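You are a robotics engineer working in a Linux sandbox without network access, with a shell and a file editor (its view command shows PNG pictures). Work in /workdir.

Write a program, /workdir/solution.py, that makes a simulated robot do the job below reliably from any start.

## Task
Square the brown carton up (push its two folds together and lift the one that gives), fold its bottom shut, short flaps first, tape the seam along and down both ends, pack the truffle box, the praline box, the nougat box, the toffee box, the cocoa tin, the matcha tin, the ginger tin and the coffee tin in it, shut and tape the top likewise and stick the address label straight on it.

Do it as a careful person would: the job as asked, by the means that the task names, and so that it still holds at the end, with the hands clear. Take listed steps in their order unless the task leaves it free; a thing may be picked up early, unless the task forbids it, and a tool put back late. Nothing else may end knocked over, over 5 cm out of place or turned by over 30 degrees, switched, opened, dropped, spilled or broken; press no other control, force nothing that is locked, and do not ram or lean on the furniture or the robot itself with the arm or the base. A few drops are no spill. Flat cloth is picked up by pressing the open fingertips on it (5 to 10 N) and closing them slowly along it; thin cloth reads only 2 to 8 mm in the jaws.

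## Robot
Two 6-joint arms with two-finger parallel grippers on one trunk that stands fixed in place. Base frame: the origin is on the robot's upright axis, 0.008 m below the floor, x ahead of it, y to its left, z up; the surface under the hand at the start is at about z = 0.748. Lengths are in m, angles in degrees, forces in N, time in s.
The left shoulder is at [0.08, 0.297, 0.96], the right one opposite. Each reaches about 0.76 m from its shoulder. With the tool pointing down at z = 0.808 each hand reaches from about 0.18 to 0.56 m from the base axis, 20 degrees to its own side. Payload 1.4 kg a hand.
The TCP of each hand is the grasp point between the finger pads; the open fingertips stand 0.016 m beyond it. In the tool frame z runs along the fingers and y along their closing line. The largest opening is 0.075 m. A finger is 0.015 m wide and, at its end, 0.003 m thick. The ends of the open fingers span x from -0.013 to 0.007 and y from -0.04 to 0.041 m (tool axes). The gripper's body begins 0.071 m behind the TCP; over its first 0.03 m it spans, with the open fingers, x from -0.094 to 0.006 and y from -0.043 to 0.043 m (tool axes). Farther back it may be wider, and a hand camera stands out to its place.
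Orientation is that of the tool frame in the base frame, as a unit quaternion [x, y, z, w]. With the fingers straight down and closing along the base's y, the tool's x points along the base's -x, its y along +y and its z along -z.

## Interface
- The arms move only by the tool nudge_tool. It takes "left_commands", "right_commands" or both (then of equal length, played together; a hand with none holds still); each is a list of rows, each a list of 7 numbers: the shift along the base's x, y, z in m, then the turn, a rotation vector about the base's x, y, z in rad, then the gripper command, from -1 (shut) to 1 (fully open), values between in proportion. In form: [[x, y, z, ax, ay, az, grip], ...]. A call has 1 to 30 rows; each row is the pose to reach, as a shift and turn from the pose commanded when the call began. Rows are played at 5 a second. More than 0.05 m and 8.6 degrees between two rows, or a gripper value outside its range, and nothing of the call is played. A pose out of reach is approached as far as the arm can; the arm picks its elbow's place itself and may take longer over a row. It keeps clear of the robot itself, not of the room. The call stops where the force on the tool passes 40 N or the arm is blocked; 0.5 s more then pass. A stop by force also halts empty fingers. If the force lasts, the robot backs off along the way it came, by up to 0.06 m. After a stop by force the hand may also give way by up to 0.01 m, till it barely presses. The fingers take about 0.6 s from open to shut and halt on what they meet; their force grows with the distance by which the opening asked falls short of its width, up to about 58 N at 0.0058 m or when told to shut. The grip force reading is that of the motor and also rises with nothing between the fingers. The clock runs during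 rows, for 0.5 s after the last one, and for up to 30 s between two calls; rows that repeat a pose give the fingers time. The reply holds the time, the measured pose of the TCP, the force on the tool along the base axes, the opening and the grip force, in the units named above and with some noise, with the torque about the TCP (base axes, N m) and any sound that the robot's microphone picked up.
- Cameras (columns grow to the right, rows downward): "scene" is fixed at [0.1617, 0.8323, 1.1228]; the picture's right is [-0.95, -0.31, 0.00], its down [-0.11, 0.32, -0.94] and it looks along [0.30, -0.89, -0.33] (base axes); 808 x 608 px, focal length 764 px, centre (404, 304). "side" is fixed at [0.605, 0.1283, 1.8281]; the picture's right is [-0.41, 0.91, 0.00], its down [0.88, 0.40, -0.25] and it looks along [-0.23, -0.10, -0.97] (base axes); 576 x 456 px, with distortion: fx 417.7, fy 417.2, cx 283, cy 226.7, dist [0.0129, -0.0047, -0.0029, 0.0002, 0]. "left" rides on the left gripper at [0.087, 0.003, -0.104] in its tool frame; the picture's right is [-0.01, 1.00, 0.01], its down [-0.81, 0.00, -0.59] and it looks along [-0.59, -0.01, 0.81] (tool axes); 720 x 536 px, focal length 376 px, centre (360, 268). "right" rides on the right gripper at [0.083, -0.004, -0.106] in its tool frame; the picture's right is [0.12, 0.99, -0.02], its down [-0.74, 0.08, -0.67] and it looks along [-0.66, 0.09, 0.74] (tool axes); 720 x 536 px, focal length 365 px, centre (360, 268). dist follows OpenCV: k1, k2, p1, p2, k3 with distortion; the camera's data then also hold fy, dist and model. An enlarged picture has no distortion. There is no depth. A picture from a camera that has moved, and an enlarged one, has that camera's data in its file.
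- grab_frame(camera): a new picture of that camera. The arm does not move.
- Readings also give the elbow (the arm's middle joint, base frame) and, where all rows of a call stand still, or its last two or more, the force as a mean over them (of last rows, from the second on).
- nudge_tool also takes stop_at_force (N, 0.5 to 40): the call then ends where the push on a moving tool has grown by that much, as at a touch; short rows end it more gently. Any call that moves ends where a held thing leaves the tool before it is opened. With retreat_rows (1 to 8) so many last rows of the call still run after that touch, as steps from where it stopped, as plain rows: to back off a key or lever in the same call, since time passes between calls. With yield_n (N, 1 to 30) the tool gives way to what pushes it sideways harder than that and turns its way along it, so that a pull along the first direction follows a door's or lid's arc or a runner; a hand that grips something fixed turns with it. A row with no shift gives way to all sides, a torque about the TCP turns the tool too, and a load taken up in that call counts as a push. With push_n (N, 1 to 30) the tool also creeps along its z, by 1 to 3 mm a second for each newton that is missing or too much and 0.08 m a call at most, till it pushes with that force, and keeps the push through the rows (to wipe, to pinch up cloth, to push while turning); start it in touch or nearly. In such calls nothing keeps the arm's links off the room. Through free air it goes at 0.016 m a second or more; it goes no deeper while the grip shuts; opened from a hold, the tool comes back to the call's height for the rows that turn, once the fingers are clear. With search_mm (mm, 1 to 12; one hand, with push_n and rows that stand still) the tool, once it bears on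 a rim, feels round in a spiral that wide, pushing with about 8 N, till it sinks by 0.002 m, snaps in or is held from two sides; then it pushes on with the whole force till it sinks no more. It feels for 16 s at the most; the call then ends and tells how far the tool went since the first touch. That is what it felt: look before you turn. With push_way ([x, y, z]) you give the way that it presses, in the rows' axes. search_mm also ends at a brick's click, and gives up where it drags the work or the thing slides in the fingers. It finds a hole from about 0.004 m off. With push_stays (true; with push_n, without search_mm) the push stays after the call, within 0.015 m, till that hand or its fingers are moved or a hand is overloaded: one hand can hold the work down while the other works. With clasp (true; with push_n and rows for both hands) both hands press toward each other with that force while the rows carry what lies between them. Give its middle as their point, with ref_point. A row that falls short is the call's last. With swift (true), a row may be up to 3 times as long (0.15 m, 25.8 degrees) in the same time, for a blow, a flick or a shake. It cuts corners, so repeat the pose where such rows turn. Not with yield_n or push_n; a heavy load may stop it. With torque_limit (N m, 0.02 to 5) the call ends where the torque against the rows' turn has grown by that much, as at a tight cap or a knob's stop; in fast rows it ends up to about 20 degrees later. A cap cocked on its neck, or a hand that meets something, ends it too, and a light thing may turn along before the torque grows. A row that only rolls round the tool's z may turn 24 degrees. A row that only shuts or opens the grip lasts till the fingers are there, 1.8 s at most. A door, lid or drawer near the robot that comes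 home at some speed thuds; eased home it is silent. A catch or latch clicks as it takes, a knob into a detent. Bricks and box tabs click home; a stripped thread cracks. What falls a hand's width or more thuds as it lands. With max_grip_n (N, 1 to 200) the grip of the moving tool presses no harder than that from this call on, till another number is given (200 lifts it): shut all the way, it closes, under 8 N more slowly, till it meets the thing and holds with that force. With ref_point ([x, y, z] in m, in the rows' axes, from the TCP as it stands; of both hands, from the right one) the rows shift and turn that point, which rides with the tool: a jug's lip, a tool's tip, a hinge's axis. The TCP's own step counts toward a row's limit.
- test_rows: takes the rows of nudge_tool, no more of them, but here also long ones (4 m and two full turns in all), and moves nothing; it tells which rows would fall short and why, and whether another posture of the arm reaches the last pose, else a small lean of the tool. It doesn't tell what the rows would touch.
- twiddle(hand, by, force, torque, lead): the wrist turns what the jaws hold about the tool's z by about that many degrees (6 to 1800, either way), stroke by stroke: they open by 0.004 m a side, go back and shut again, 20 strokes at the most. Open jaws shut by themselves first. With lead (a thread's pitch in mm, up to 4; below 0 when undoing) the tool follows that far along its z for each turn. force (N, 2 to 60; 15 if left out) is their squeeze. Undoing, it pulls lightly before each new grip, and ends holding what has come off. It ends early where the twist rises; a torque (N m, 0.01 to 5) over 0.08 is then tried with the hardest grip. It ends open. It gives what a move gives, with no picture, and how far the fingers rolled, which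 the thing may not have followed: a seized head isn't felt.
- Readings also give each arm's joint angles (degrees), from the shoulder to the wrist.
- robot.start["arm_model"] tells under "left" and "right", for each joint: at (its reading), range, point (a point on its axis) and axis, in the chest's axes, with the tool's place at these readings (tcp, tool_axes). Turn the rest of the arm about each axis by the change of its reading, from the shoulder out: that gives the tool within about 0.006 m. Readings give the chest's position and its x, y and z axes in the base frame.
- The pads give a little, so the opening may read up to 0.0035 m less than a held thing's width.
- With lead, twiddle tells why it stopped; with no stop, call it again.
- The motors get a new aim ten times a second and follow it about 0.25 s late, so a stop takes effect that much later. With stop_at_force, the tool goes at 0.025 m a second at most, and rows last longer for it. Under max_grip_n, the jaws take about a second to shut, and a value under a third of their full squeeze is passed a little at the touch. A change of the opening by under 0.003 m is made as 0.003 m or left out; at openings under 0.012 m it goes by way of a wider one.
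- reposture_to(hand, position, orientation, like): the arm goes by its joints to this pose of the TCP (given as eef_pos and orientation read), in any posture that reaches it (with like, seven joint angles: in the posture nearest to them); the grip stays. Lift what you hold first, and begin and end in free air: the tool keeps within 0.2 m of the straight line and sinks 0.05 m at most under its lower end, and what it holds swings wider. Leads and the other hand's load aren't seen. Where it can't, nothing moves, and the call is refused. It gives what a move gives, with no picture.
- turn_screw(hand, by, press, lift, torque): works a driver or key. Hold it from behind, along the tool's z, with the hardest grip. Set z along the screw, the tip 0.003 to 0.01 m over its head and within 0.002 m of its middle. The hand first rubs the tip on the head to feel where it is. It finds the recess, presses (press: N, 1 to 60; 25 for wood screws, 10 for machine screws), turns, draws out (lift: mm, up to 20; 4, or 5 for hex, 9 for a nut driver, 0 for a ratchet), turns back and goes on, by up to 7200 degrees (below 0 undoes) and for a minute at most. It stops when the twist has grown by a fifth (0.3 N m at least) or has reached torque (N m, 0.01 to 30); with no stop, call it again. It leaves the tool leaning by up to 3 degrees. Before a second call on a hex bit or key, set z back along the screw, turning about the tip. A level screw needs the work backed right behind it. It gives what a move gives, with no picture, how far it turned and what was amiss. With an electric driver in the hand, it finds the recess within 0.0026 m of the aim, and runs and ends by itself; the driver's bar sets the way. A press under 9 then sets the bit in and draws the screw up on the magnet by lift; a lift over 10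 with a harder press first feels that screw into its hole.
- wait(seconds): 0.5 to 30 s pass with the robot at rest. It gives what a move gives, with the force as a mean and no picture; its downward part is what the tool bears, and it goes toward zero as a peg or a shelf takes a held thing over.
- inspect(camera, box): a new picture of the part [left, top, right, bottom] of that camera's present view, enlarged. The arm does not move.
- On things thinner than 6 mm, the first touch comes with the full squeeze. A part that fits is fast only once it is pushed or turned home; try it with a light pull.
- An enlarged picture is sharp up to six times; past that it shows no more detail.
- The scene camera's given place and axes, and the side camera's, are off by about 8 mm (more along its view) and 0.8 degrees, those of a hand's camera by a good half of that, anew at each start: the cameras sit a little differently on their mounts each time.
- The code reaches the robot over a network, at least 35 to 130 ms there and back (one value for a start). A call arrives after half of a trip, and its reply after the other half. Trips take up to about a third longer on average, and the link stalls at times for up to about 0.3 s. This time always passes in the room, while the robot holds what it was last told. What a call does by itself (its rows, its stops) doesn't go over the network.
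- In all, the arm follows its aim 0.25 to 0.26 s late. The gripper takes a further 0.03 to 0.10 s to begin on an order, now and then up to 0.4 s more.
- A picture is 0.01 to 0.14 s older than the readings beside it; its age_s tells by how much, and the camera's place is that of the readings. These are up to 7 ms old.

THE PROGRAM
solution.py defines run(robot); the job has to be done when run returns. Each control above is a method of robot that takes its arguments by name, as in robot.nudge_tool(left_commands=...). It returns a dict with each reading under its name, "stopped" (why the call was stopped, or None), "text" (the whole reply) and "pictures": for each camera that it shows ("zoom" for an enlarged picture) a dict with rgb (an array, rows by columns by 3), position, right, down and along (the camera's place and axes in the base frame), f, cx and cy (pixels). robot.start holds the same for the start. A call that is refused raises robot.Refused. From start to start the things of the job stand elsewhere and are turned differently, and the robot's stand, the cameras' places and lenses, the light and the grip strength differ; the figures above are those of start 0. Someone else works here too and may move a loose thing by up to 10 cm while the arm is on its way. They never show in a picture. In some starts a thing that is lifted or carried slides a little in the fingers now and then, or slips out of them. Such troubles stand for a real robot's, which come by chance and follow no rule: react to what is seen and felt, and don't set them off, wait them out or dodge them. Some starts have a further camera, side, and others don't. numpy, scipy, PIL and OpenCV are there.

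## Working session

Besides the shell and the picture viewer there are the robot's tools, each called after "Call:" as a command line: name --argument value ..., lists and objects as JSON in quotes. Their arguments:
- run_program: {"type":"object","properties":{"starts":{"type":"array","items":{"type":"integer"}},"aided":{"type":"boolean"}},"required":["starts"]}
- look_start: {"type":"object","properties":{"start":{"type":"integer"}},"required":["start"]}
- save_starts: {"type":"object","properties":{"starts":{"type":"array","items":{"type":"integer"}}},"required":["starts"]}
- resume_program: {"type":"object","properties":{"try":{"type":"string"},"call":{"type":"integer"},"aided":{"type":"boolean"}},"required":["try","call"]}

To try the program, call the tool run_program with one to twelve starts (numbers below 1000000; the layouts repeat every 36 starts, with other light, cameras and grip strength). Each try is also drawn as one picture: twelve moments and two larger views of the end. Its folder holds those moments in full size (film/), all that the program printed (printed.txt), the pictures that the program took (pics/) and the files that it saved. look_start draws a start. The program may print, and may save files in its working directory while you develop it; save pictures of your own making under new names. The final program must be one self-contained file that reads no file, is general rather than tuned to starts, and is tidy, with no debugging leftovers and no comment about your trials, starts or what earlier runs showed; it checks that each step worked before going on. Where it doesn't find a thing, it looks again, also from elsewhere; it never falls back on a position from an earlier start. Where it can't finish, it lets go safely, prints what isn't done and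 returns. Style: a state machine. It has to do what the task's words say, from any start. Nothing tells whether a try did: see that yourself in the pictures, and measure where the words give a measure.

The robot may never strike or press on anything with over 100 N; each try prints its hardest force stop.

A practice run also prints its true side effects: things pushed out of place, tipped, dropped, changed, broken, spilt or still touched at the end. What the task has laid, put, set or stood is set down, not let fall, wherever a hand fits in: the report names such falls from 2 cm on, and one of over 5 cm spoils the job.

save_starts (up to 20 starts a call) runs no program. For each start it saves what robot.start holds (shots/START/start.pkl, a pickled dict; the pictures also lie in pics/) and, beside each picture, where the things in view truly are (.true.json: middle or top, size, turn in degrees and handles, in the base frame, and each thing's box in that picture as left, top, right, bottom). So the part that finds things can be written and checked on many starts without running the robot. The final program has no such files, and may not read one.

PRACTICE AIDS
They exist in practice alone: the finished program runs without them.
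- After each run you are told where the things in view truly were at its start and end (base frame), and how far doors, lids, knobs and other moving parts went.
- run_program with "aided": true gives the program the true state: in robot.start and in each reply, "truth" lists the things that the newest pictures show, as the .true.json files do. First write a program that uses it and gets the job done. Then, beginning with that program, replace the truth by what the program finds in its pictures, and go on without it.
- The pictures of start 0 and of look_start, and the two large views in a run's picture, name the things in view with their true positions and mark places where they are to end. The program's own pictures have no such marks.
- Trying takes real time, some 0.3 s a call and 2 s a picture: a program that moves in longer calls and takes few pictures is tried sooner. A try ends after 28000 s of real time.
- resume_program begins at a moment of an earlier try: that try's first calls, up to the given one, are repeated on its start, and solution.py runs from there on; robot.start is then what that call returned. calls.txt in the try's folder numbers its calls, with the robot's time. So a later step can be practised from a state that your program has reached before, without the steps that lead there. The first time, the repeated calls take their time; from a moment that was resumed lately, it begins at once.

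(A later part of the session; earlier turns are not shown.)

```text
truly, at the start (base frame, m): brown carton middle [0.433, 0.081, 0.745], turned -93.0 degrees; truffle box middle [0.445, 0.57, 0.762], turned 60.0 degrees; brown carton inside top [0.388, 0.083, 0.827], turned -93.0 degrees; praline box middle [0.558, 0.275, 0.762], turned -111.0 degrees; nougat box middle [0.674, 0.324, 0.762], turned -161.0 degrees; toffee box middle [0.49, 0.368, 0.762], turned 86.0 degrees; cocoa tin middle [0.663, 0.247, 0.762], turned 21.0 degrees; matcha tin middle [0.468, 0.494, 0.762], turned -45.0 degrees; ginger tin middle [0.596, 0.019, 0.762], turned 144.0 degrees; coffee tin middle [0.61, 0.506, 0.762], turned -67.0 degrees; address label middle [0.547, -0.433, 0.819], turned -87.0 degrees; brown carton back bottom flap middle [0.333, -0.074, 0.755], turned to 0.0 degrees (shut 90.0, open 0.0); brown carton right bottom flap middle [0.335, -0.109, 0.748], turned to -0.0 degrees (shut 90.0, open 0.0); brown carton front bottom flap middle [0.341, 0.086, 0.745], turned to 0.0 degrees (shut 90.0, open 0.0); brown carton left bottom flap middle [0.347, 0.121, 0.752], turned to 0.0 degrees (shut 90.0, open 0.0); brown carton back wall middle [0.424, -0.079, 0.755], turned to 178.0 degrees (shut 90.0, open 0.0)
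truly, at the end (base frame, m): brown carton middle [0.442, -0.132, 0.796], turned 134.0 degrees; truffle box middle [0.475, -0.131, 0.767], turned -45.0 degrees; brown carton inside top [0.5, -0.075, 0.751], turned 134.0 degrees; praline box middle [0.52, -0.015, 0.767], turned -44.0 degrees; nougat box middle [0.556, -0.051, 0.768], turned 135.0 degrees; toffee box middle [0.441, -0.095, 0.768], turned 135.0 degrees; cocoa tin middle [0.519, -0.09, 0.768], turned -21.0 degrees; matcha tin middle [0.531, -0.041, 0.804], turned -108.0 degrees; ginger tin middle [0.485, -0.054, 0.768], turned -90.0 degrees; coffee tin middle [0.475, -0.104, 0.804], turned -18.0 degrees; address label middle [0.47, -0.111, 0.848], turned 45.0 degrees; label feeder middle [0.58, -0.431, 0.781], turned -87.0 degrees; brown carton front top flap middle [0.471, -0.104, 0.846], turned to 90.5 degrees (shut 90.0, open 0.0); brown carton left top flap middle [0.551, -0.129, 0.835], turned to 101.6 degrees (shut 90.0, open 0.0); red tape gun middle [0.58, -0.24, 0.773], turned 17.0 degrees; brown carton left wall middle [0.58, -0.156, 0.796], turned to 87.6 degrees (shut 90.0, open 0.0)
truly, parts that move: brown carton back bottom flap turns from 90 (shut) to 0 (open) degrees: 0 at the start, -10.3 to 90.4 on the way, 90 at the end; brown carton right bottom flap turns from 90 (shut) to 0 (open) degrees: -0 at the start, -0.1 to 157.4 on the way, 89.7 at the end; brown carton front bottom flap turns from 90 (shut) to 0 (open) degrees: 0 at the start, 0 to 90.4 on the way, 90 at the end; brown carton left bottom flap turns from 90 (shut) to 0 (open) degrees: 0 at the start, -0.5 to 160.5 on the way, 89.7 at the end; brown carton back wall turns from 90 (shut) to 0 (open) degrees: 178 at the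 start, 85.6 to 178 on the way, 92.4 at the end; brown carton right wall turns from 90 (shut) to 0 (open) degrees: 2 at the start, 2 to 130.3 on the way, 87.6 at the end; brown carton back top flap turns from 90 (shut) to 0 (open) degrees: 0 at the start, -8.2 to 90.4 on the way, 90.3 at the end; brown carton left wall turns from 90 (shut) to 0 (open) degrees: 2 at the start, 2 to 135 on the way, 87.6 at the end
tape: the tape gun slid in the jaws
The carton is packed, taped and labelled.

start 633: the program ran to its end; ended at 2154 s after 1229 calls; force stops 0; side effects: none; picture: runs/134_start633/film.png
truly, at the start (base frame, m): brown carton middle [0.457, 0.169, 0.734], turned -93.0 degrees; truffle box middle [0.707, 0.349, 0.75], turned 2.0 degrees; brown carton inside top [0.412, 0.171, 0.815], turned -93.0 degrees; praline box middle [0.551, 0.579, 0.75], turned -89.0 degrees; nougat box middle [0.542, 0.335, 0.75], turned -119.0 degrees; toffee box middle [0.362, 0.427, 0.75], turned 7.0 degrees; cocoa tin middle [0.439, 0.396, 0.75], turned -94.0 degrees; matcha tin middle [0.617, 0.311, 0.75], turned 17.0 degrees; ginger tin middle [0.637, 0.022, 0.75], turned 13.0 degrees; coffee tin middle [0.66, 0.222, 0.75], turned 117.0 degrees; address label middle [0.566, -0.371, 0.807], turned -114.0 degrees; brown carton back bottom flap middle [0.358, 0.014, 0.743], turned to 0.0 degrees (shut 90.0, open 0.0); brown carton right bottom flap middle [0.36, -0.021, 0.737], turned to -0.0 degrees (shut 90.0, open 0.0); brown carton back wall middle [0.449, 0.009, 0.743], turned to 178.0 degrees (shut 90.0, open 0.0); brown carton right wall middle [0.447, -0.026, 0.737], turned to 2.0 degrees (shut 90.0, open 0.0); brown carton front bottom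 flap middle [0.365, 0.174, 0.734], turned to 0.0 degrees (shut 90.0, open 0.0)
truly, at the end (base frame, m): brown carton middle [0.317, -0.089, 0.784], turned 102.0 degrees; truffle box middle [0.336, -0.054, 0.756], turned 102.0 degrees; praline box middle [0.345, -0.102, 0.756], turned 102.0 degrees; nougat box middle [0.457, -0.08, 0.756], turned 102.0 degrees; toffee box middle [0.447, -0.032, 0.756], turned 102.0 degrees; cocoa tin middle [0.401, -0.09, 0.756], turned -173.0 degrees; matcha tin middle [0.392, -0.042, 0.757], turned 93.0 degrees; ginger tin middle [0.437, -0.06, 0.792], turned -79.0 degrees; coffee tin middle [0.357, -0.079, 0.792], turned -74.0 degrees; address label middle [0.356, -0.073, 0.837], turned 11.0 degrees; brown carton left wall middle [0.42, -0.184, 0.784], turned to 87.6 degrees (shut 90.0, open 0.0); brown carton left top flap middle [0.41, -0.145, 0.828], turned to 95.2 degrees (shut 90.0, open 0.0); label feeder middle [0.596, -0.384, 0.769], turned -114.0 degrees; brown carton front top flap middle [0.357, -0.081, 0.835], turned to 90.3 degrees (shut 90.0, open 0.0); brown carton left bottom flap middle [0.41, -0.145, 0.737], turned to 89.7 degrees (shut 90.0, open 0.0); brown carton back top flap middle [0.436, -0.058, 0.835], turned to 90.3 degrees (shut 90.0, open 0.0)
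truly, parts that move: brown carton back bottom flap turns from 90 (shut) to 0 (open) degrees: 0 at the start, -13.5 to 90.3 on the way, 90 at the end; brown carton right bottom flap turns from 90 (shut) to 0 (open) degrees: -0 at the start, -0.1 to 158.4 on the way, 89.7 at the end; brown carton back wall turns from 90 (shut) to 0 (open) degrees: 178 at the start, 45.2 to 178 on the way, 92.4 at the end; brown carton right wall turns from 90 (shut) to 0 (open) degrees: 2 at the start, 2 to 134.8 on the way, 87.6 at the end; brown carton front bottom flap turns from 90 (shut) to 0 (open) degrees: 0 at the start, 0 to 90.4 on the way, 90 at the end; brown carton left bottom flap turns from 90 (shut) to 0 (open) degrees: 0 at the start, -0.2 to 164 on the way, 89.7 at the end; brown carton left wall turns from 90 (shut) to 0 (open) degrees: 2 at the start, 2 to 135 on the way, 87.6 at the end; brown carton left top flap turns from 90 (shut) to 0 (open) degrees: 0 at the start, -0.9 to 164.2 on the way, 95.2 at the end
stand: the carton is not to be made out
stand: the carton has shifted
take_stock: the carton is not to be made out
take_stock: the carton is not to be made out
take_stock: the carton is not to be made out
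gather: the praline box was not where it had been
pack: the coffee tin slipped from the jaws
pack: the coffee tin was not where it had been
The carton is packed, taped and labelled.

start 634: the program ran to its end; ended at 1609 s after 980 calls; force stops 0; side effects: none; picture: runs/134_start634/film.png
truly, at the start (base frame, m): brown carton middle [0.444, 0.029, 0.749], turned -96.0 degrees; truffle box middle [0.593, 0.365, 0.765], turned 72.0 degrees; brown carton inside top [0.4, 0.033, 0.831], turned -96.0 degrees; praline box middle [0.275, -0.038, 0.765], turned 7.0 degrees; nougat box middle [0.495, 0.199, 0.765], turned -179.0 degrees; toffee box middle [0.492, 0.289, 0.765], turned 3.0 degrees; cocoa tin middle [0.431, 0.405, 0.766], turned 40.0 degrees; matcha tin middle [0.685, 0.186, 0.766], turned 53.0 degrees; ginger tin middle [0.373, 0.221, 0.766], turned 0.0 degrees; coffee tin middle [0.575, 0.184, 0.766], turned 120.0 degrees; address label middle [0.385, -0.539, 0.822], turned -60.0 degrees; brown carton back bottom flap middle [0.338, -0.121, 0.758], turned to 0.0 degrees (shut 90.0, open 0.0); brown carton front bottom flap middle [0.354, 0.038, 0.749], turned to 0.0 degrees (shut 90.0, open 0.0); brown carton left bottom flap middle [0.361, 0.072, 0.756], turned to 0.0 degrees (shut 90.0, open 0.0); brown carton back wall middle [0.429, -0.13, 0.758], turned to 178.0 degrees (shut 90.0, open 0.0); brown carton left wall middle [0.448, 0.064, 0.756], turned to 2.0 degrees (shut 90.0, open 0.0)
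truly, at the end (base frame, m): brown carton middle [0.433, -0.192, 0.799], turned 138.0 degrees; truffle box middle [0.543, -0.104, 0.771], turned -42.0 degrees; brown carton inside top [0.489, -0.131, 0.755], turned 138.0 degrees; praline box middle [0.431, -0.155, 0.771], turned 138.0 degrees; nougat box middle [0.507, -0.071, 0.771], turned -42.0 degrees; toffee box middle [0.467, -0.189, 0.771], turned -42.0 degrees; cocoa tin middle [0.518, -0.102, 0.807], turned -26.0 degrees; matcha tin middle [0.464, -0.166, 0.807], turned 113.0 degrees; ginger tin middle [0.506, -0.146, 0.772], turned -49.0 degrees; coffee tin middle [0.467, -0.116, 0.771], turned -109.0 degrees; address label middle [0.459, -0.163, 0.852], turned 48.0 degrees; label feeder middle [0.414, -0.523, 0.785], turned -60.0 degrees; red tape gun middle [0.521, -0.344, 0.776], turned 8.0 degrees; brown carton front top flap middle [0.461, -0.162, 0.85], turned to 90.3 degrees (shut 90.0, open 0.0); brown carton left top flap middle [0.541, -0.182, 0.844], turned to 92.6 degrees (shut 90.0, open 0.0); brown carton front bottom flap middle [0.461, -0.162, 0.749], turned to 90.0 degrees (shut 90.0, open 0.0)
truly, parts that move: brown carton back bottom flap turns from 90 (shut) to 0 (open) degrees: 0 at the start, -14.1 to 90.3 on the way, 90 at the end; brown carton front bottom flap turns from 90 (shut) to 0 (open) degrees: 0 at the start, -1.5 to 90.3 on the way, 90 at the end; brown carton left bottom flap turns from 90 (shut) to 0 (open) degrees: 0 at the start, -0.7 to 159.1 on the way, 89.7 at the end; brown carton back wall turns from 90 (shut) to 0 (open) degrees: 178 at the start, 51.5 to 178 on the way, 92.4 at the end; brown carton left wall turns from 90 (shut) to 0 (open) degrees: 2 at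 the start, 2 to 135 on the way, 87.6 at the end; brown carton back top flap turns from 90 (shut) to 0 (open) degrees: 0 at the start, -9.1 to 90.4 on the way, 90.3 at the end; brown carton right bottom flap turns from 90 (shut) to 0 (open) degrees: -0 at the start, -0 to 155.4 on the way, 89.8 at the end; brown carton right wall turns from 90 (shut) to 0 (open) degrees: 2 at the start, 2 to 128.5 on the way, 87.6 at the end
square: the folds did not give
The carton is packed, taped and labelled.
```

```bash
cd /workdir && cat dev/sheet.py && python3 dev/sheet.py 134 623 624 625 626 627 628 && cp /tmp/g.png /tmp/g1.png && python3 dev/sheet.py 134 629 630 631 632 633 634 && cp /tmp/g.png /tmp/g2.png; ls runs/134_start631 runs/134_start631/film
```

```text
import sys,glob,os,cv2,numpy as np
def crop(f,W=250):
    im=cv2.imread(f); h=cv2.cvtColor(im,cv2.COLOR_BGR2HSV)
    m=((h[...,0]>8)&(h[...,0]<28)&(h[...,1]>85)&(h[...,2]>40)).astype(np.uint8)
    m=cv2.morphologyEx(m,cv2.MORPH_OPEN,np.ones((9,9)))
    n,l,s,c=cv2.connectedComponentsWithStats(m); i=1+s[1:,4].argmax(); x,y,w,hh=s[i,:4]; r=int(max(w,hh)*.55)
    im=np.pad(im,((400,400),(400,400),(0,0))); cx,cy=x+w//2+400,y+hh//2+400
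    im=cv2.resize(im[cy-r:cy+r,cx-r:cx+r],(W,W),interpolation=cv2.INTER_AREA)
    return np.clip(im*(190/np.percentile(im.max(2),80)),0,255).astype(np.uint8)
rows=[]
for s in sys.argv[2:]:
    fs=sorted(glob.glob('/workdir/runs/%s_start%s/pics/*.png'%(sys.argv[1],s)),key=lambda f:int(os.path.basename(f).split('_')[0]))
    ns=[int(os.path.basename(f).split('_')[0]) for f in fs]
    G=[i for i in range(1,len(fs)-3) if ns[i]-ns[i-1]>33 and 'left' in fs[i] and 'right' in fs[i+1]]
    T=[i for i in G if 'scene' in fs[i-1] and 'left' in fs[i-2]]; L=[i for i in G if 'right' in fs[i-1]]
    if not T: print(s,'none'); continue
    b=[i for i in T if ns[i]<ns[T[0]]+250][-1]; t=T[-1]
    print(s,[ns[i] for i in T],[ns[i] for i in L])
    r=np.hstack([crop(fs[k]) for k in (b,b+1,b+3,t,t+1,t+3,(L or [t])[-1]+1)]); cv2.putText(r,s,(2,16),0,.6,(0,0,255),2); rows.append(r)
cv2.imwrite('/tmp/g.png',np.vstack(rows))
623 [439, 947] [998]
624 [413, 998] [1050]
625 [717, 1317] [1373]
626 [437, 1151] [1219]
627 [456, 1129] [1185]
628 [343, 942] [993]
629 [400, 936] [993]
630 [374, 900] [953]
631 [447, 1028] [1082]
632 [416, 964] [1020]
633 [528, 1152] [1217]
634 [401, 951] [1000]
runs/134_start631:
calls.txt
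film
film.png
pics
printed.txt
solution.py

runs/134_start631/film:
00_0s.png
01_271s.png
02_518s.png
03_794s.png
04_1032s.png
05_1236s.png
06_1353s.png
07_1436s.png
08_1553s.png
09_1678s.png
10_1786s.png
11_1851s.png
```

View /tmp/g1.png

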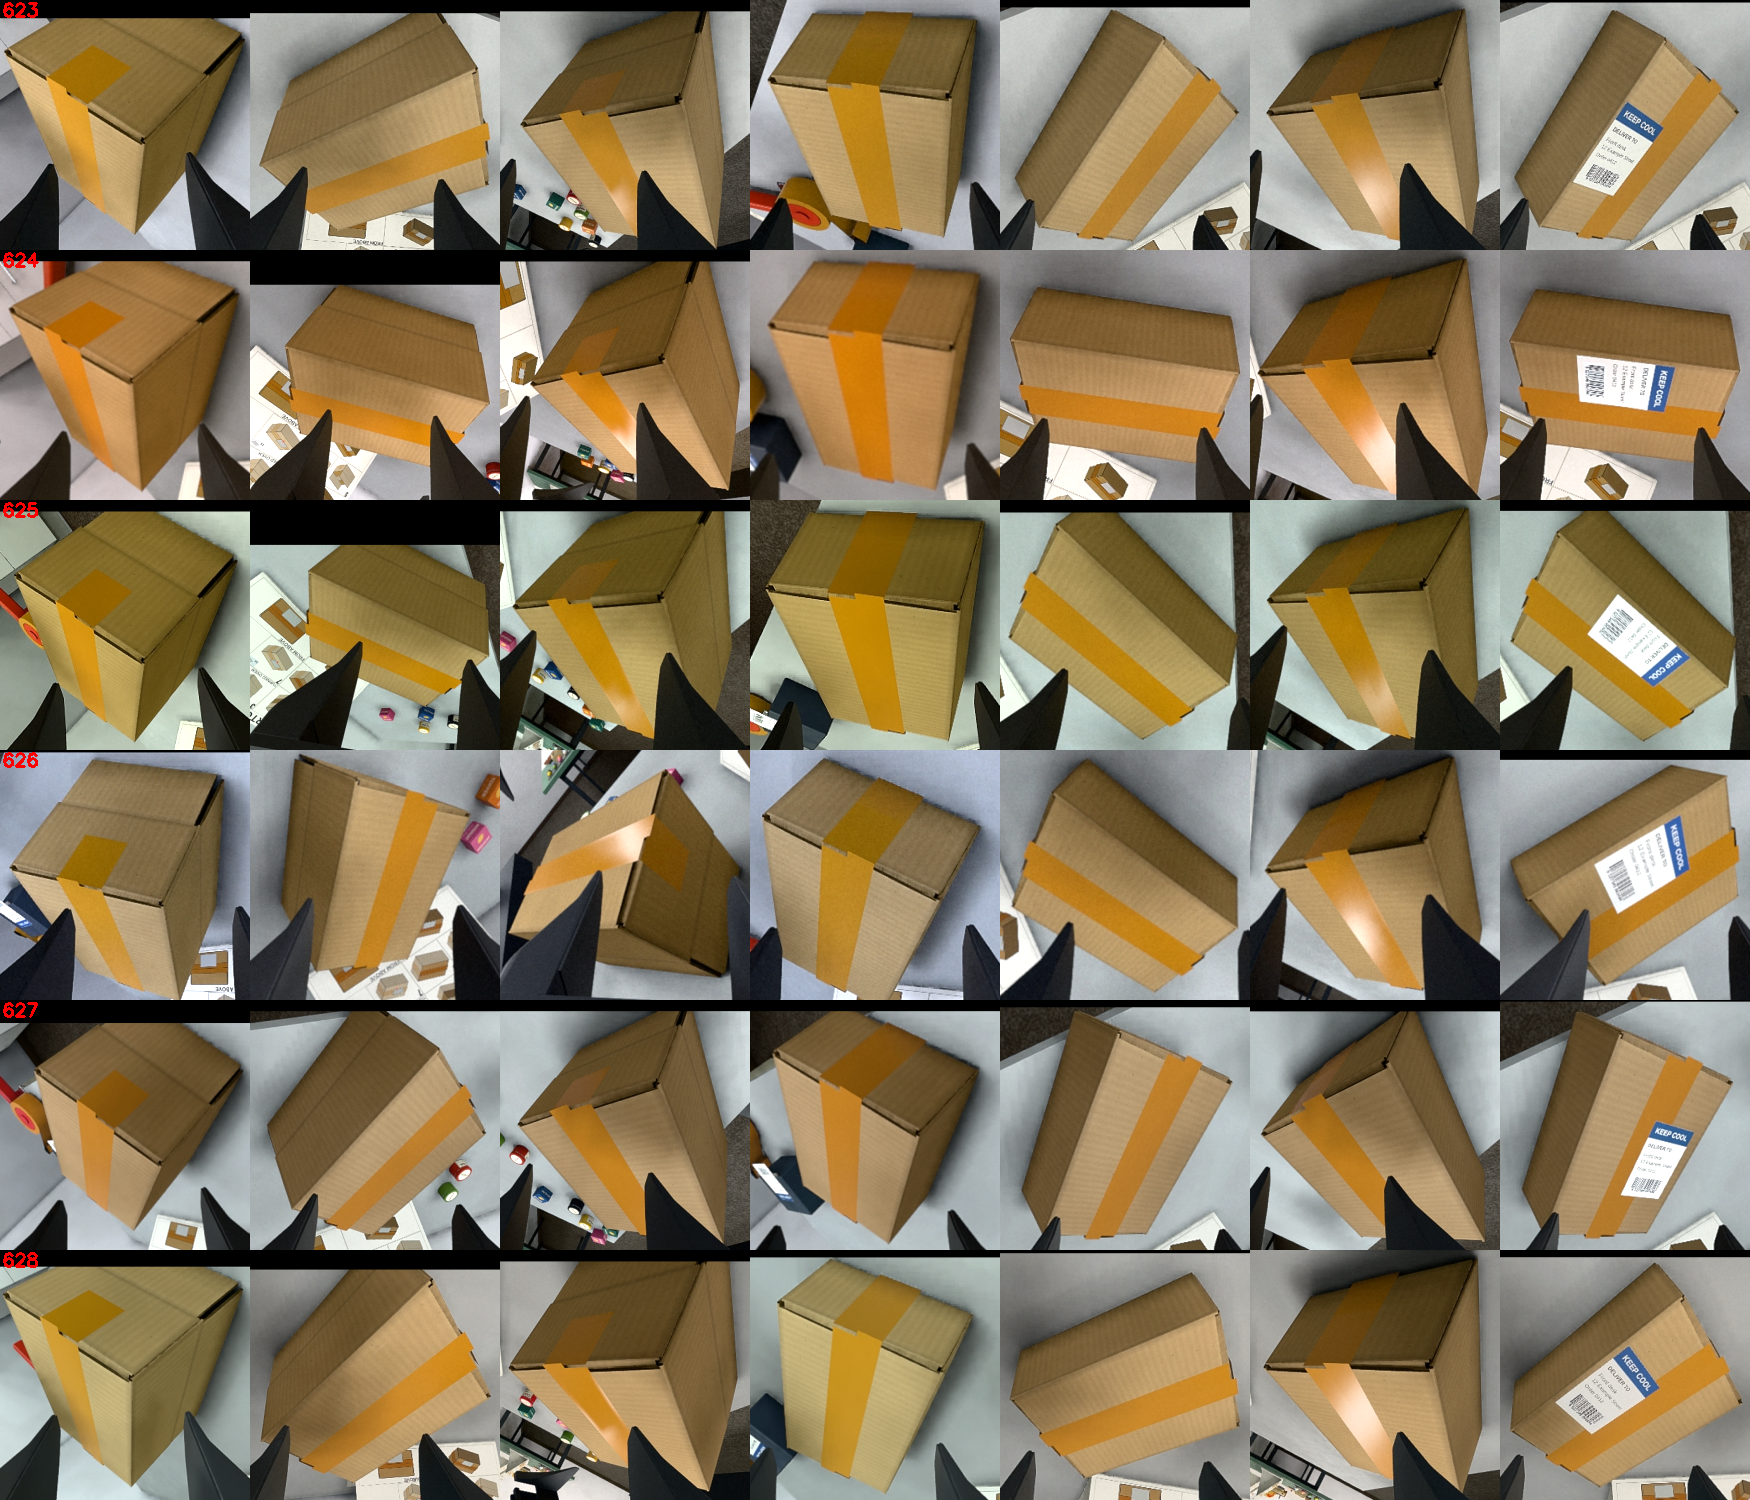

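View /tmp/g2.png

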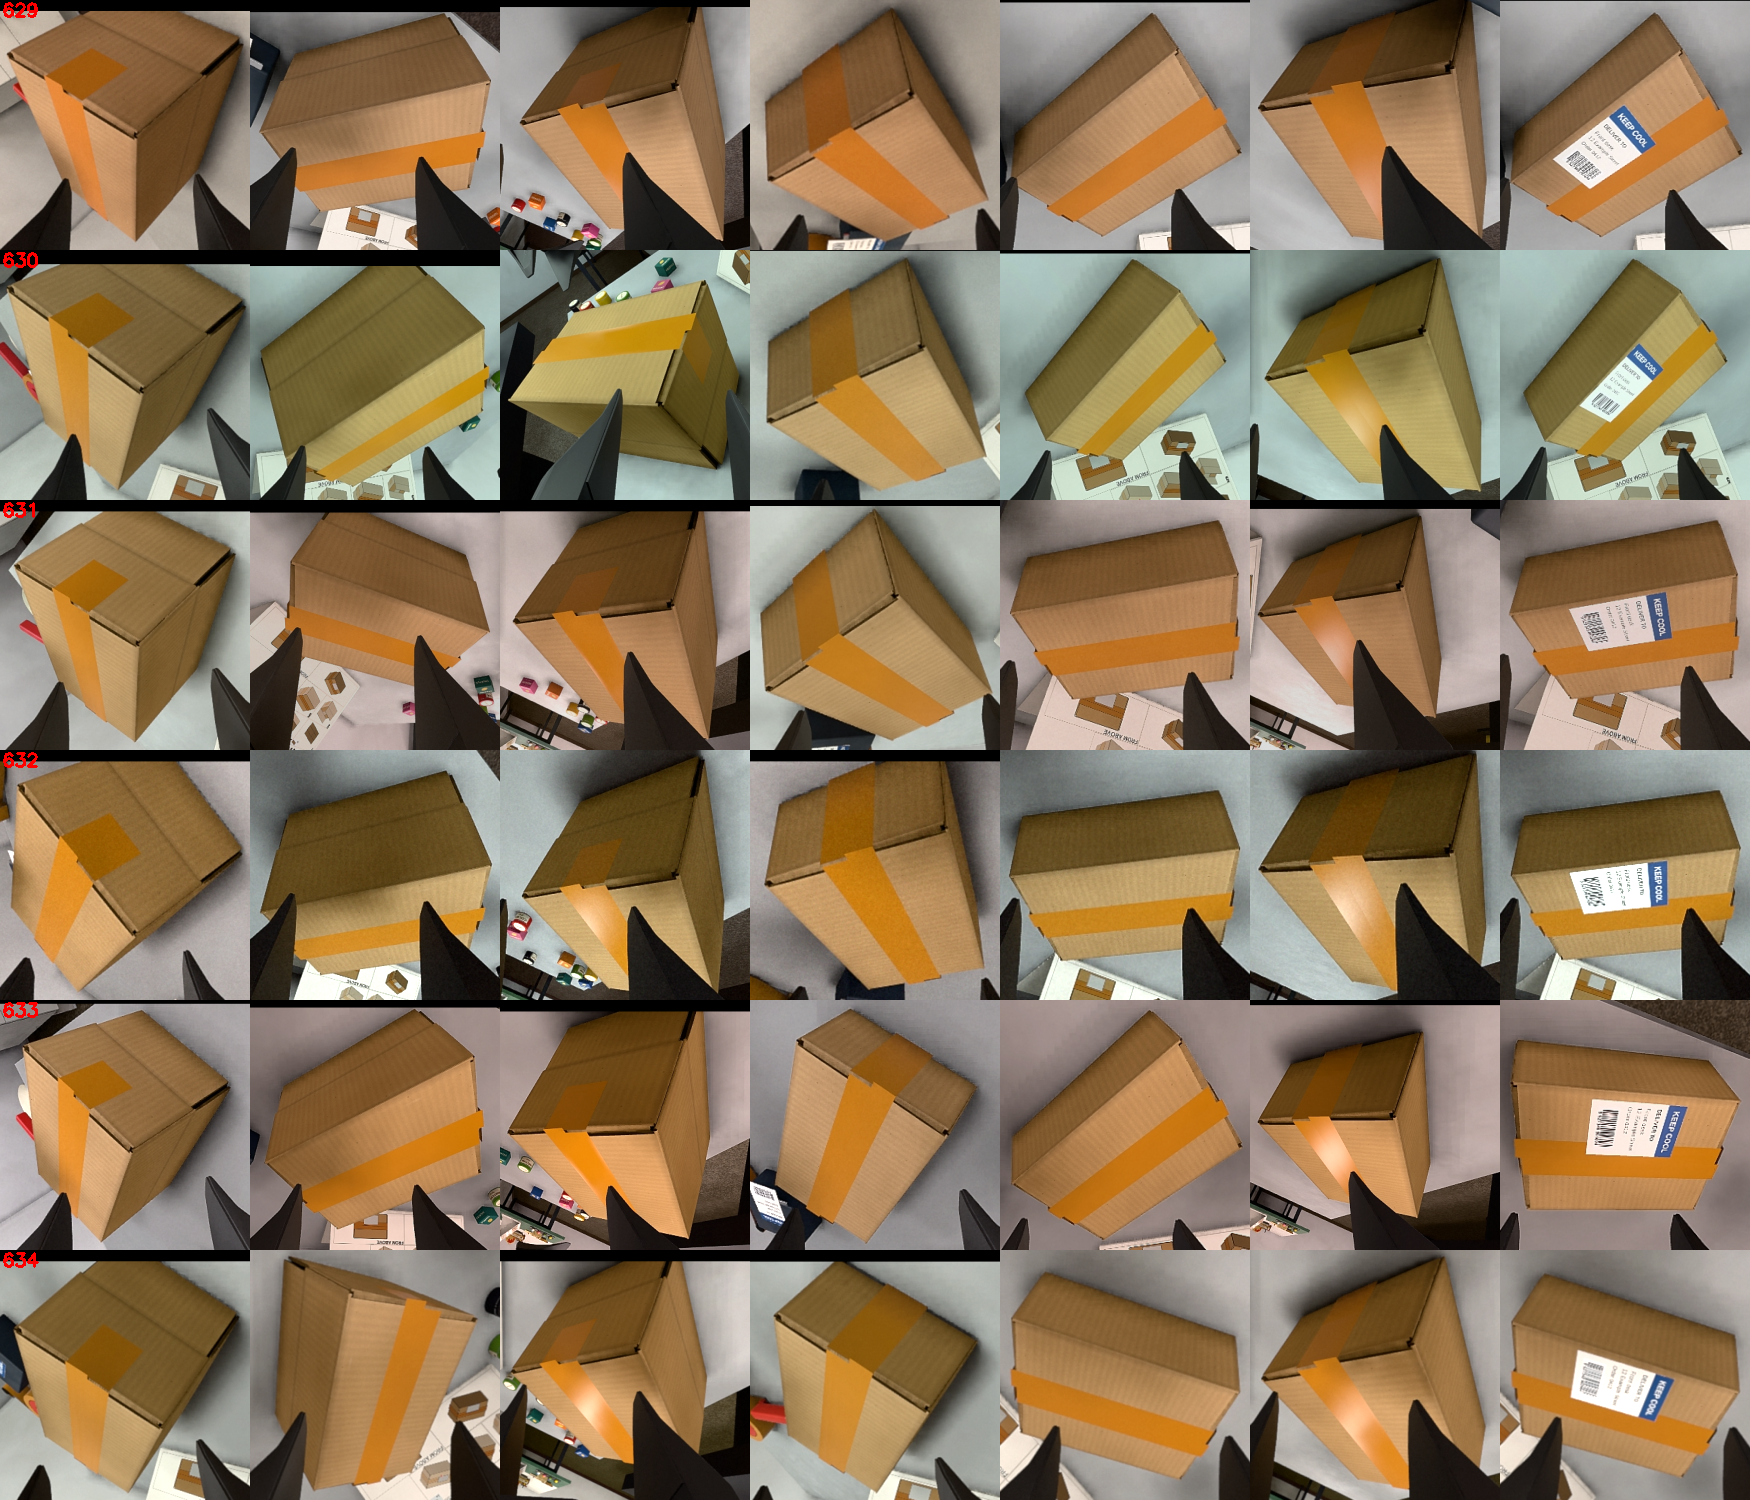

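```bash
cd /workdir && cat src/90_work.py | head -330
```

```text
# ---------------------------------------------------------------- working on the carton

FLOOR = BOARD - WALL
COLUMNS = (-.03, .027)
PLACES = [(Box, x, y, FLOOR) for x in COLUMNS for y in (.02, -.02)] + [(Tin, x, 0, FLOOR) for x in COLUMNS] + [
    (Tin, 0, y, FLOOR + Good.HEIGHT) for y in (.039, -.039)]
PROUD = .023
PACKING_RANGE, SHUTTING_RANGE = ((.42, .05), -120), (((.43, -.125), -46), ((.475, -.128), -44))


def tilts(place):
    """The tilts of the hand at which it fits between the short flaps, with a good at this place."""
    return (9, 11) if place[1] < 0 else (5, 7) if place[1] else (-8, -4)


class Worker(Mover):
    """Squares, folds, tapes, tips, packs and labels."""

    # where the work is done

    def either(self, plan, carton, least=0.):
        return finest(plan.best(arm, carton.pose, self.surroundings(), None, least) for arm in self.arms)

    def holding(self, carton, grip=gun_grip(True)):
        """The left hand's steps while the gun goes along: it holds the flaps shut, then the carton steady."""
        steps = []
        for plan, part, wider in ((shutting_plan(), TAPING[:4], 0), (dab_plan(*STEADY), TAPING[3:], .028)):
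            hand = np.vstack([hand_balls(Arm.FULL) + (0, 0, 0, wider), self.gun.balls(grip.inv())])
            gun = Step(1, self.right, [rolling(grip, *k).within(carton.pose) for k in part], hand)
            steps.append(plan.best(self.left, carton.pose, self.fixed(), gun.swept))
        return steps

    def fit_for_taping(self, carton, least=0.):
        merit = self.room_for(carton)
        if merit > least:
            merit = min(merit, taping_plan().best(self.right, carton.pose, self.fixed(), None, least).merit)
        return min(merit, *(step.merit for step in self.holding(carton))) if merit > least else merit

    def fit_for_folding(self, carton, least=0.):
        """How well the hands can fold what is left to fold of a carton that stands like this."""
        merit, folds = self.room_for(carton), carton.folds
        for plan in [edge_plan(side) for side in folds if folds[side] < 36] + [squeeze_plan(side) for side in ENDS if folds[side] < 80]:
            if merit > least:
                merit = min(merit, self.either(plan, carton, least).merit)
        return merit

    def fit_for_shutting(self, carton, least=0.):
        merit = self.fit_for_taping(carton, least)
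        return min(merit, self.fit_for_folding(carton, least)) if merit > least else merit

    def fit_with_leeway(self, carton, least=0.):
        """Like fit_for_shutting, and still fit for taping after the carton has strayed a little."""
        merit = self.fit_for_shutting(carton, least)
        for ahead, turn in product((-.005, .005), (3, -2)):
            if merit > least:
                strayed = carton.placed(carton.foot + X * ahead, carton.pose.yaw + turn)
                merit *= np.clip(self.fit_for_taping(strayed) * 2 + .6, .6, 1)
        return merit

    def packing(self, carton, place, tilt, least=0.):
        return packing_plan(tilt, *place[1:], place[0] is Box).best(self.left, carton.pose, self.surroundings(), None, least)

    def fit_for_packing(self, carton, least=0.):
        merit = self.room_for(carton)
        for place in PLACES:
            if merit > least:
                merit = min(merit, finest(self.packing(carton, place, tilt, least / 2.5) for tilt in tilts(place)).merit * 2.5)
        return merit

    def work_place(self, carton, packing):
        """The best place for the carton to be shut in, or packed in: amid the range that the arms allow, with room for the goods on its left."""
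        fitness, (middle, usual), (far, turn) = (self.fit_for_packing, PACKING_RANGE, (2, 600)) if packing else (
            self.fit_with_leeway, SHUTTING_RANGE[carton.closed], (.25, 40))
        others, choices = np.vstack([self.gun.balls(self.gun.pose)[::4, :3]] + [good.pose.p for good in self.goods if not good.packed]), []
        spots, base = self.grid((.2, .66), (-.1, .75)), self.left.chain.base
        spots = spots[(self.remoteness(spots) < .56) & (self.table.inside(spots) > .035)]
        feet = self.grid((.28, .58), (-.22, .3), .015) if packing else self.grid((.37, .55), (-.22, .075), .0075)[::2]
        for foot, change in product(feet, np.linspace(-1, 1, 9) * (40 if packing else 12)):
            column = Block(flat(foot, usual + change), (LONG / 2, SHORT / 2, 1))
            crowd, room = (column.distance(others) < .05).sum(), (column.distance(spots[np.cross(foot - base, spots - base)[:, 2] > 0]) > .06).sum()
            choices.append((min(room / 100, 1) - .05 * crowd - norm(foot[:2] - middle) / far - abs(change) / turn, (foot, usual + change)))
        place = pick_best(choices, lambda place, least: fitness(carton.placed(*place), least), .6)
        check(place, 'there is no place to work on the carton')
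        return carton.placed(*place)

    # squaring

    def squaring(self, carton):
        """Both hands' steps, and the carton as it will lie after them."""
        fold = carton.pose @ (vec(-LONG / 2, 0, -WALL / 2) - heading(carton.corner) * SHORT / 2)
        base, start = flat((*fold[:2], self.table.z), carton.pose.yaw), 2 if carton.collapsed else round(carton.corner)
        options = [[squaring_plan(arm.side, off, start).best(arm, base, self.table.blocks(.011) + self.fixed()[1:]) for arm in self.arms]
                   for off in (0, -.02, .02, -.035, .035)]
        return (max(options, key=lambda steps: round(min(step.merit for step in steps) * 4 + .4)),
                carton.changed(None, 75).placed(base @ (X * .18), base.yaw, True))

    def fit_for_squaring(self, carton, least=0.):
        return min(step.merit for step in self.squaring(carton)[0])

    def squaring_place(self, care=1.):
        """Where the flat carton is squared: where it lies, unless the hands hardly reach it there."""
        carton = self.carton
        if not carton.collapsed or self.fit_for_squaring(carton) > .22 * care:
            return carton
        return self.sliding_goal(carton, self.fit_for_squaring, 1, carton.placed(carton.foot, -85, True))

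    def course(self):
        """The room that it takes to square the flat carton, stand it up and work on it, and the room that it shuts off behind it."""
        place = self.squaring_place()
        steps, carton = self.squaring(place)
        parts = steps + [carton.changed(carton.pose + X * far) for far in (0, .2)]
        if place is not self.carton:
            parts += self.sliding(self.carton, place) + [between(self.carton, place, share) for share in (.5, 1)]
        while carton.lying:
            carton, steps, stages = self.next_rest(carton, self.places[0])
            parts += steps + stages
            check(len(parts) < 25, 'there is no way to stand the carton up')
        for a, b in zip([carton] + self.places, self.places):
            parts += [between(a.facing(b.pose.yaw), b, share) for share in (.25, .5, .75, 1)]
        return np.vstack([zone_of(*parts, wider=.012), [(*self.feeder.pose @ (-X * far), .03) for far in (.05, .09, .13)]])

    def open_up(self, harder):
        """Push the two folds together, lift the right one, and bend the walls over so that they stay up."""
        carton, (left, right) = self.carton, self.arms
        steps, opened = self.squaring(carton)
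        check(min(step.merit for step in steps) > 0, 'the hands do not reach the folds')
        self.make_room(zone_of(*steps))
        self.approach(*steps, opening=0)
        self.confirm_carton()
        ways = {step.arm: step.aims for step in steps}
        if carton.collapsed:
            self.go({arm: (way[1] + Z * (self.table.z - (way[1].pose @ way[1].at)[2] - .004)).exerting(-Z * 4)
                     for arm, way in ways.items()}, speed=.03, hold=2)
            ways = {arm: [aim + Z * ((arm.pose @ arm.aim.at)[2] - self.table.z) for aim in way] for arm, way in ways.items()}
        self.go({arm: way[1] for arm, way in ways.items()}, speed=.03, hold=1)
        self.settle(left, right, tolerance=.001)
        along = carton.pose.R[:, 0]
        self.go({arm: way[2].exerting() + along * arm.side * .006 for arm, way in ways.items()}, speed=.03, hold=1)
        for first, last, share in ((2, 3, .35), (2, 4, harder), (4, 7, 1)):
            self.go({arm: [aim.exerting(aim.force * share) for aim in way[first:last]] for arm, way in ways.items()}, speed=.035, hold=1)
            if abs((left.lag() - right.lag()) @ along) > .025:
                self.go({arm: [aim.exerting() for aim in way[last - 1::-1]] for arm, way in ways.items()}, speed=.05)
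                raise Trouble('the folds did not give')
        self.go({arm: way[7:] for arm, way in ways.items()}, speed=.045, hold=15)
        self.go({right: ways[right][:-len(BENDING) - 1:-1]}, speed=.04)
        self.back_off({right: along * .1}, .04)
        self.carton, self.likely = opened, [carton, opened.changed(None, 35).placed(opened.foot, carton.pose.yaw, True)]
        self.back_off({left: -left.aim.pose.R[:, 2] * .03, right: Z * .05})

    def shearing(self, target, sides, shift, turn, least=0.):
        """Both hands' steps that shear the tube past square by two flaps and bring it back to a target, and its stages."""
        carton, steps = self.carton, []
        over, last = (139, 94) if carton.corner < 90 else (75, 87)
        start, end = (np.r_[k.foot, k.pose.yaw, corner] for k, corner in ((carton, carton.corner), (target, last)))
        middle = np.r_[end[:3] + shift, end[3] + turn, over]
        stages = [carton.changed(None, k[4]).placed(k[:3], k[3]) for k in (start, *np.linspace(start, middle, 5), *np.linspace(middle, end, 4)[1:])]
        merit, model = min(map(self.room_for, stages[3:])) * 2, Carton(corner=round(carton.corner))
        for arm, side in zip(self.arms, sides):
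            if merit <= least:
                return [Step()], stages
            frames = [stage.hinge(side)[0] @ model.hinge(side)[0].inv() for stage in stages]
            other = Step(1, self.left, steps[0].aims[:2], steps[0].hand).swept if steps else None
            steps.append(pinch_plan(side, model.corner, (0,) * 8).best(arm, frames, self.surroundings(), other, least))
            merit = min(merit, steps[-1].merit)
        steps[0].merit = min(merit, ease(gap_between(*(step.balls for step in steps)).min())) if merit > 0 else merit
        return steps, stages

    def true_up(self, target):
        """Bend the standing tube's creases till it stays square, and set it at a target. Tells whether the hands could."""
        choices = [(1 - math.hypot(x, y) * 2 - abs(turn + 30) / 300, (sides, vec(x, y, 0), turn)) for sides, x, y, turn in product(
            (('back', 'right'), ('back', 'front'), ('left', 'right'), ('left', 'front')), (-.04, 0, .04), (-.04, 0, .04), (0, -15, -30, -45))]
        choice = pick_best(choices, lambda choice, least: self.shearing(target, *choice, least)[0][0].merit, .7)
        if not choice:
            return False
        steps, stages = self.shearing(target, *choice)
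        self.make_room(zone_of(*steps, *stages))
        self.pinch(*steps)
        self.carton, self.likely = stages[-1], [self.carton]
        self.go({step.arm: step.aims[2:6] for step in steps}, speed=.07, spin=25, hold=5)
        self.go({step.arm: step.aims[6:] for step in steps}, speed=.06, spin=20, hold=2)
        self.unpinch(*self.arms)
        return True

    # folding

    def keep_down(self, end, side):
        """One hand keeps a short flap down. Returns the other hand's step that bends a long flap over it."""
        carton, arm, blocks = self.carton, getattr(self, end), self.surroundings()
        plans = {arm: keeping_plan(end, side), self.other(arm): edge_plan(side, round(carton.folds[side]))}

        def beginning_with(first):
            step, second = plans[first].best(first, carton.pose, blocks), self.other(first)
            swept = Step(1, first, step.aims[:7], hand_balls(Arm.FULL)).swept if step.aims else None
            return {first: step, second: plans[second].best(second, carton.pose, blocks, swept)}

        steps = max(map(beginning_with, self.arms), key=lambda steps: min(step.merit for step in steps.values()))
        check(min(step.merit for step in steps.values()) > 0, f'the hands cannot keep the {end} flap down')
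        self.approach(steps[arm], opening=0)
        self.go({arm: steps[arm].aims[1]}, speed=.04, hold=1)
        check(norm(arm.lag()) < .018, f'the hand does not get down to the {end} flap')
        self.settle(arm, tolerance=.003, tries=2)
        arm.busy = True
        return steps[self.other(arm)]

    def bend(self, side, proud=None):
        """Press a flap down by its free edge, over a short one that may stand proud."""
        carton = self.carton
        step = self.keep_down(proud, side) if proud else self.either(edge_plan(side, round(carton.folds[side])), carton)
        check(step.merit > 0, f'the hands cannot get at the {side} flap')
        arm, other, outward = step.arm, self.other(step.arm), carton.hinge(side)[0].R[:, 0]
        self.approach(step, opening=0)
        thought, seen = (state.flap(side, state.folds[side]) @ (Z * FLAP) for state in (carton, self.confirm_carton(arm)))
        for beside, deepest in ((0, .0085), (-.004, .01), (.004, .012)):
            above, first, *way = (aim + outward * (np.clip((seen - thought) @ outward, -.008, .008) + beside) for aim in step.aims)
            self.go({arm: above}, speed=.03, hold=1)
            self.settle(arm, tries=2)
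            self.go({arm: first.exerting(-Z * 2)}, speed=.03, hold=1)
            if arm.lag()[2] < deepest:
                break
        else:
            raise Trouble(f'the fingertips miss the {side} flap')
        self.carton, self.likely = carton.changed(**{side: 65 if side in ENDS else 45}), [carton]
        for i, aim in enumerate(way):
            lag = arm.lag()
            if not (-.018 if i < len(way) - 3 else -.03) < lag[2] < .026:
                self.carton, self.likely = carton.changed(**{side: 33}), [carton, self.carton]
                break
            if other.busy and i == len(way) - 4:
                self.stand_back(other)
            lag[2] *= i > 2
            arm.urge(.8 * lag)
            self.go({arm: aim}, speed=.05, hold=1)
        arm.relax()
        other.busy = False
        self.go({arm: [arm.aim.exerting(), arm.aim.exerting() + Z * (above.pose.p[2] - arm.aim.pose.p[2])]}, speed=.045)

    def stand_back(self, arm):
        """Take one hand away while the other stays at its work."""
        other = self.other(arm)
        self.back_off({arm: Z * .025})
        arm.busy, other.busy = False, True
        self.move(arm, raised(arm, arm.side * 35))
        other.busy = False

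    def crease(self, side, opening):
        """Squeeze a short flap against its wall, so that it stays down. Returns how far the jaws closed."""
        step = self.either(squeeze_plan(side), self.carton)
        check(step.merit > 0, f'the hands cannot get at the {side} flap')
        arm, aims = step.arm, step.aims
        self.approach(step, opening=Arm.FULL)
        self.confirm_carton()
        self.go({arm: aims[1:3]}, speed=.05, hold=1)
        check(norm(arm.lag()) < .02, f'the jaws do not get over the {side} wall')
        for width in (.05, .03, opening, opening):
            self.go({arm: aims[3].exerting(opening=width)}, hold=3, max_grip_n=200)
        reached = arm.width
        self.go({arm: [aim.exerting(opening=Arm.FULL) for aim in aims[2::-1]]}, speed=.035)
        self.carton = self.carton.changed(**{side: 93 if reached < PROUD else 78})
        return reached

    # taping

    def press_roller(self, x, z, pitch, force):
        """Roll the gun to a point of the seam, pressing. The left hand pushes back against it."""
        left, right = self.arms
        aim = rolling(right.grip, x, z, pitch, force).within(self.carton.pose)
        backing, inward = left.aim.exerting(Z * left.aim.force[2] - aim.force * (.5, .5, 0)), unit(aim.force)
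        right.urge(inward * (right.shift @ inward) * -.6)
        for _ in range(3):
            stopped, lag = self.go({right: aim, left: backing}, speed=.04, hold=1), right.lag()
            astray = lag - inward * (lag @ inward)
            check(not stopped and abs(lag @ inward) < .025 and norm(astray) < .035, 'the roller left its course')
            right.urge(astray * .5)
            if norm(astray) < .012:
                return
        raise Trouble('the roller is stuck')

    def float_roller(self, pitch, *points):
        """Lead the roller through points close to the carton."""
        arm = self.right
        aims = [rolling(arm.grip, x, z, pitch).within(self.carton.pose) for x, z in points]
        stopped = self.go({arm: aims, self.left: self.left.aim.exerting(Z * self.left.aim.force[2])}, speed=.04, hold=1)
        check(not stopped, f'the gun was stopped: {stopped}')
        for _ in range(4):
            if norm(arm.lag()) < .003:
                return
            arm.urge(arm.lag())
            self.play({arm: [arm.aim] * 2})
        check(norm(arm.lag()) < .008, 'the roller does not get round the edge')

    def shut_flaps(self, step):
        """The left hand comes down astride the gap between the long flaps and holds them shut."""
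        carton, arm = self.carton, self.left
        gap = carton.pose.R[:, 1] * FLAP / 2 * (sin(carton.folds['front']) - sin(carton.folds['back']))
        aims = [aim + gap * share for aim, share in zip(step.aims, (1, 1, .5, 0, 0, 0))]
        self.approach(Step(1, arm, aims, step.hand), opening=Arm.FULL)
        self.confirm_carton()
        self.go({arm: aims[1:]}, speed=.04, hold=2)
        check(arm.lag()[2] > -.012, 'the long flaps do not shut')
        self.carton, self.likely = carton.changed(**SHUT), [carton]
        shut = self.confirm_carton(within=.02)
        check(min(shut.folds[side] for side in SIDES) > 75, 'a long flap is not held down')
        self.carton = shut.changed(**SHUT)

    def check_gun(self, within):
        """See that the gun lies in the jaws as it did before it was lifted. A nose that has sagged a little is allowed for."""
        arm = self.right
        check(arm.width > Gun.WIDTHS[0], 'the tape gun slipped from the jaws')
        slip = arm.grip.R @ (self.see_roller() - self.roller)
        if -.016 < slip[2] < -.005:
            arm.grip = Pose(arm.grip.p, rot(Y, math.degrees(slip[2] / (Gun.ROLLER - arm.grip.p)[0])) @ arm.grip.R)
            slip[2] = 0
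        reach = min(arm.reach(rolling(arm.grip, *point).within(self.carton.pose).pose) for point in TAPING)
        check(norm(slip) < within and reach > 0, 'the tape gun slid in the jaws')

    def roll_tape(self, within):
        """With the gun in the right hand: hold the long flaps shut and tape up one end, along the seam and down the other."""
        carton, (left, right), wide, high = self.carton, self.arms, AT_WALL + .005, ON_TOP + .004
        course, (hold, steady) = taping_plan().best(right, carton.pose, self.fixed()), self.holding(carton, right.grip)
        check(min(course.merit, hold.merit, steady.merit) > 0, 'the hands cannot tape the carton where it stands')
        self.move(right, course.aims[0].pose)
        self.check_gun(within)
        right.busy, self.heard = True, []
        self.shut_flaps(hold)
        self.float_roller(10, (wide, -TAB))
        for z in (-TAB, -.042, -.025, -.008):
            self.press_roller(AT_WALL, z, 10, -X * 5.5)
        check('rip' in self.heard, 'the tape does not run')
```

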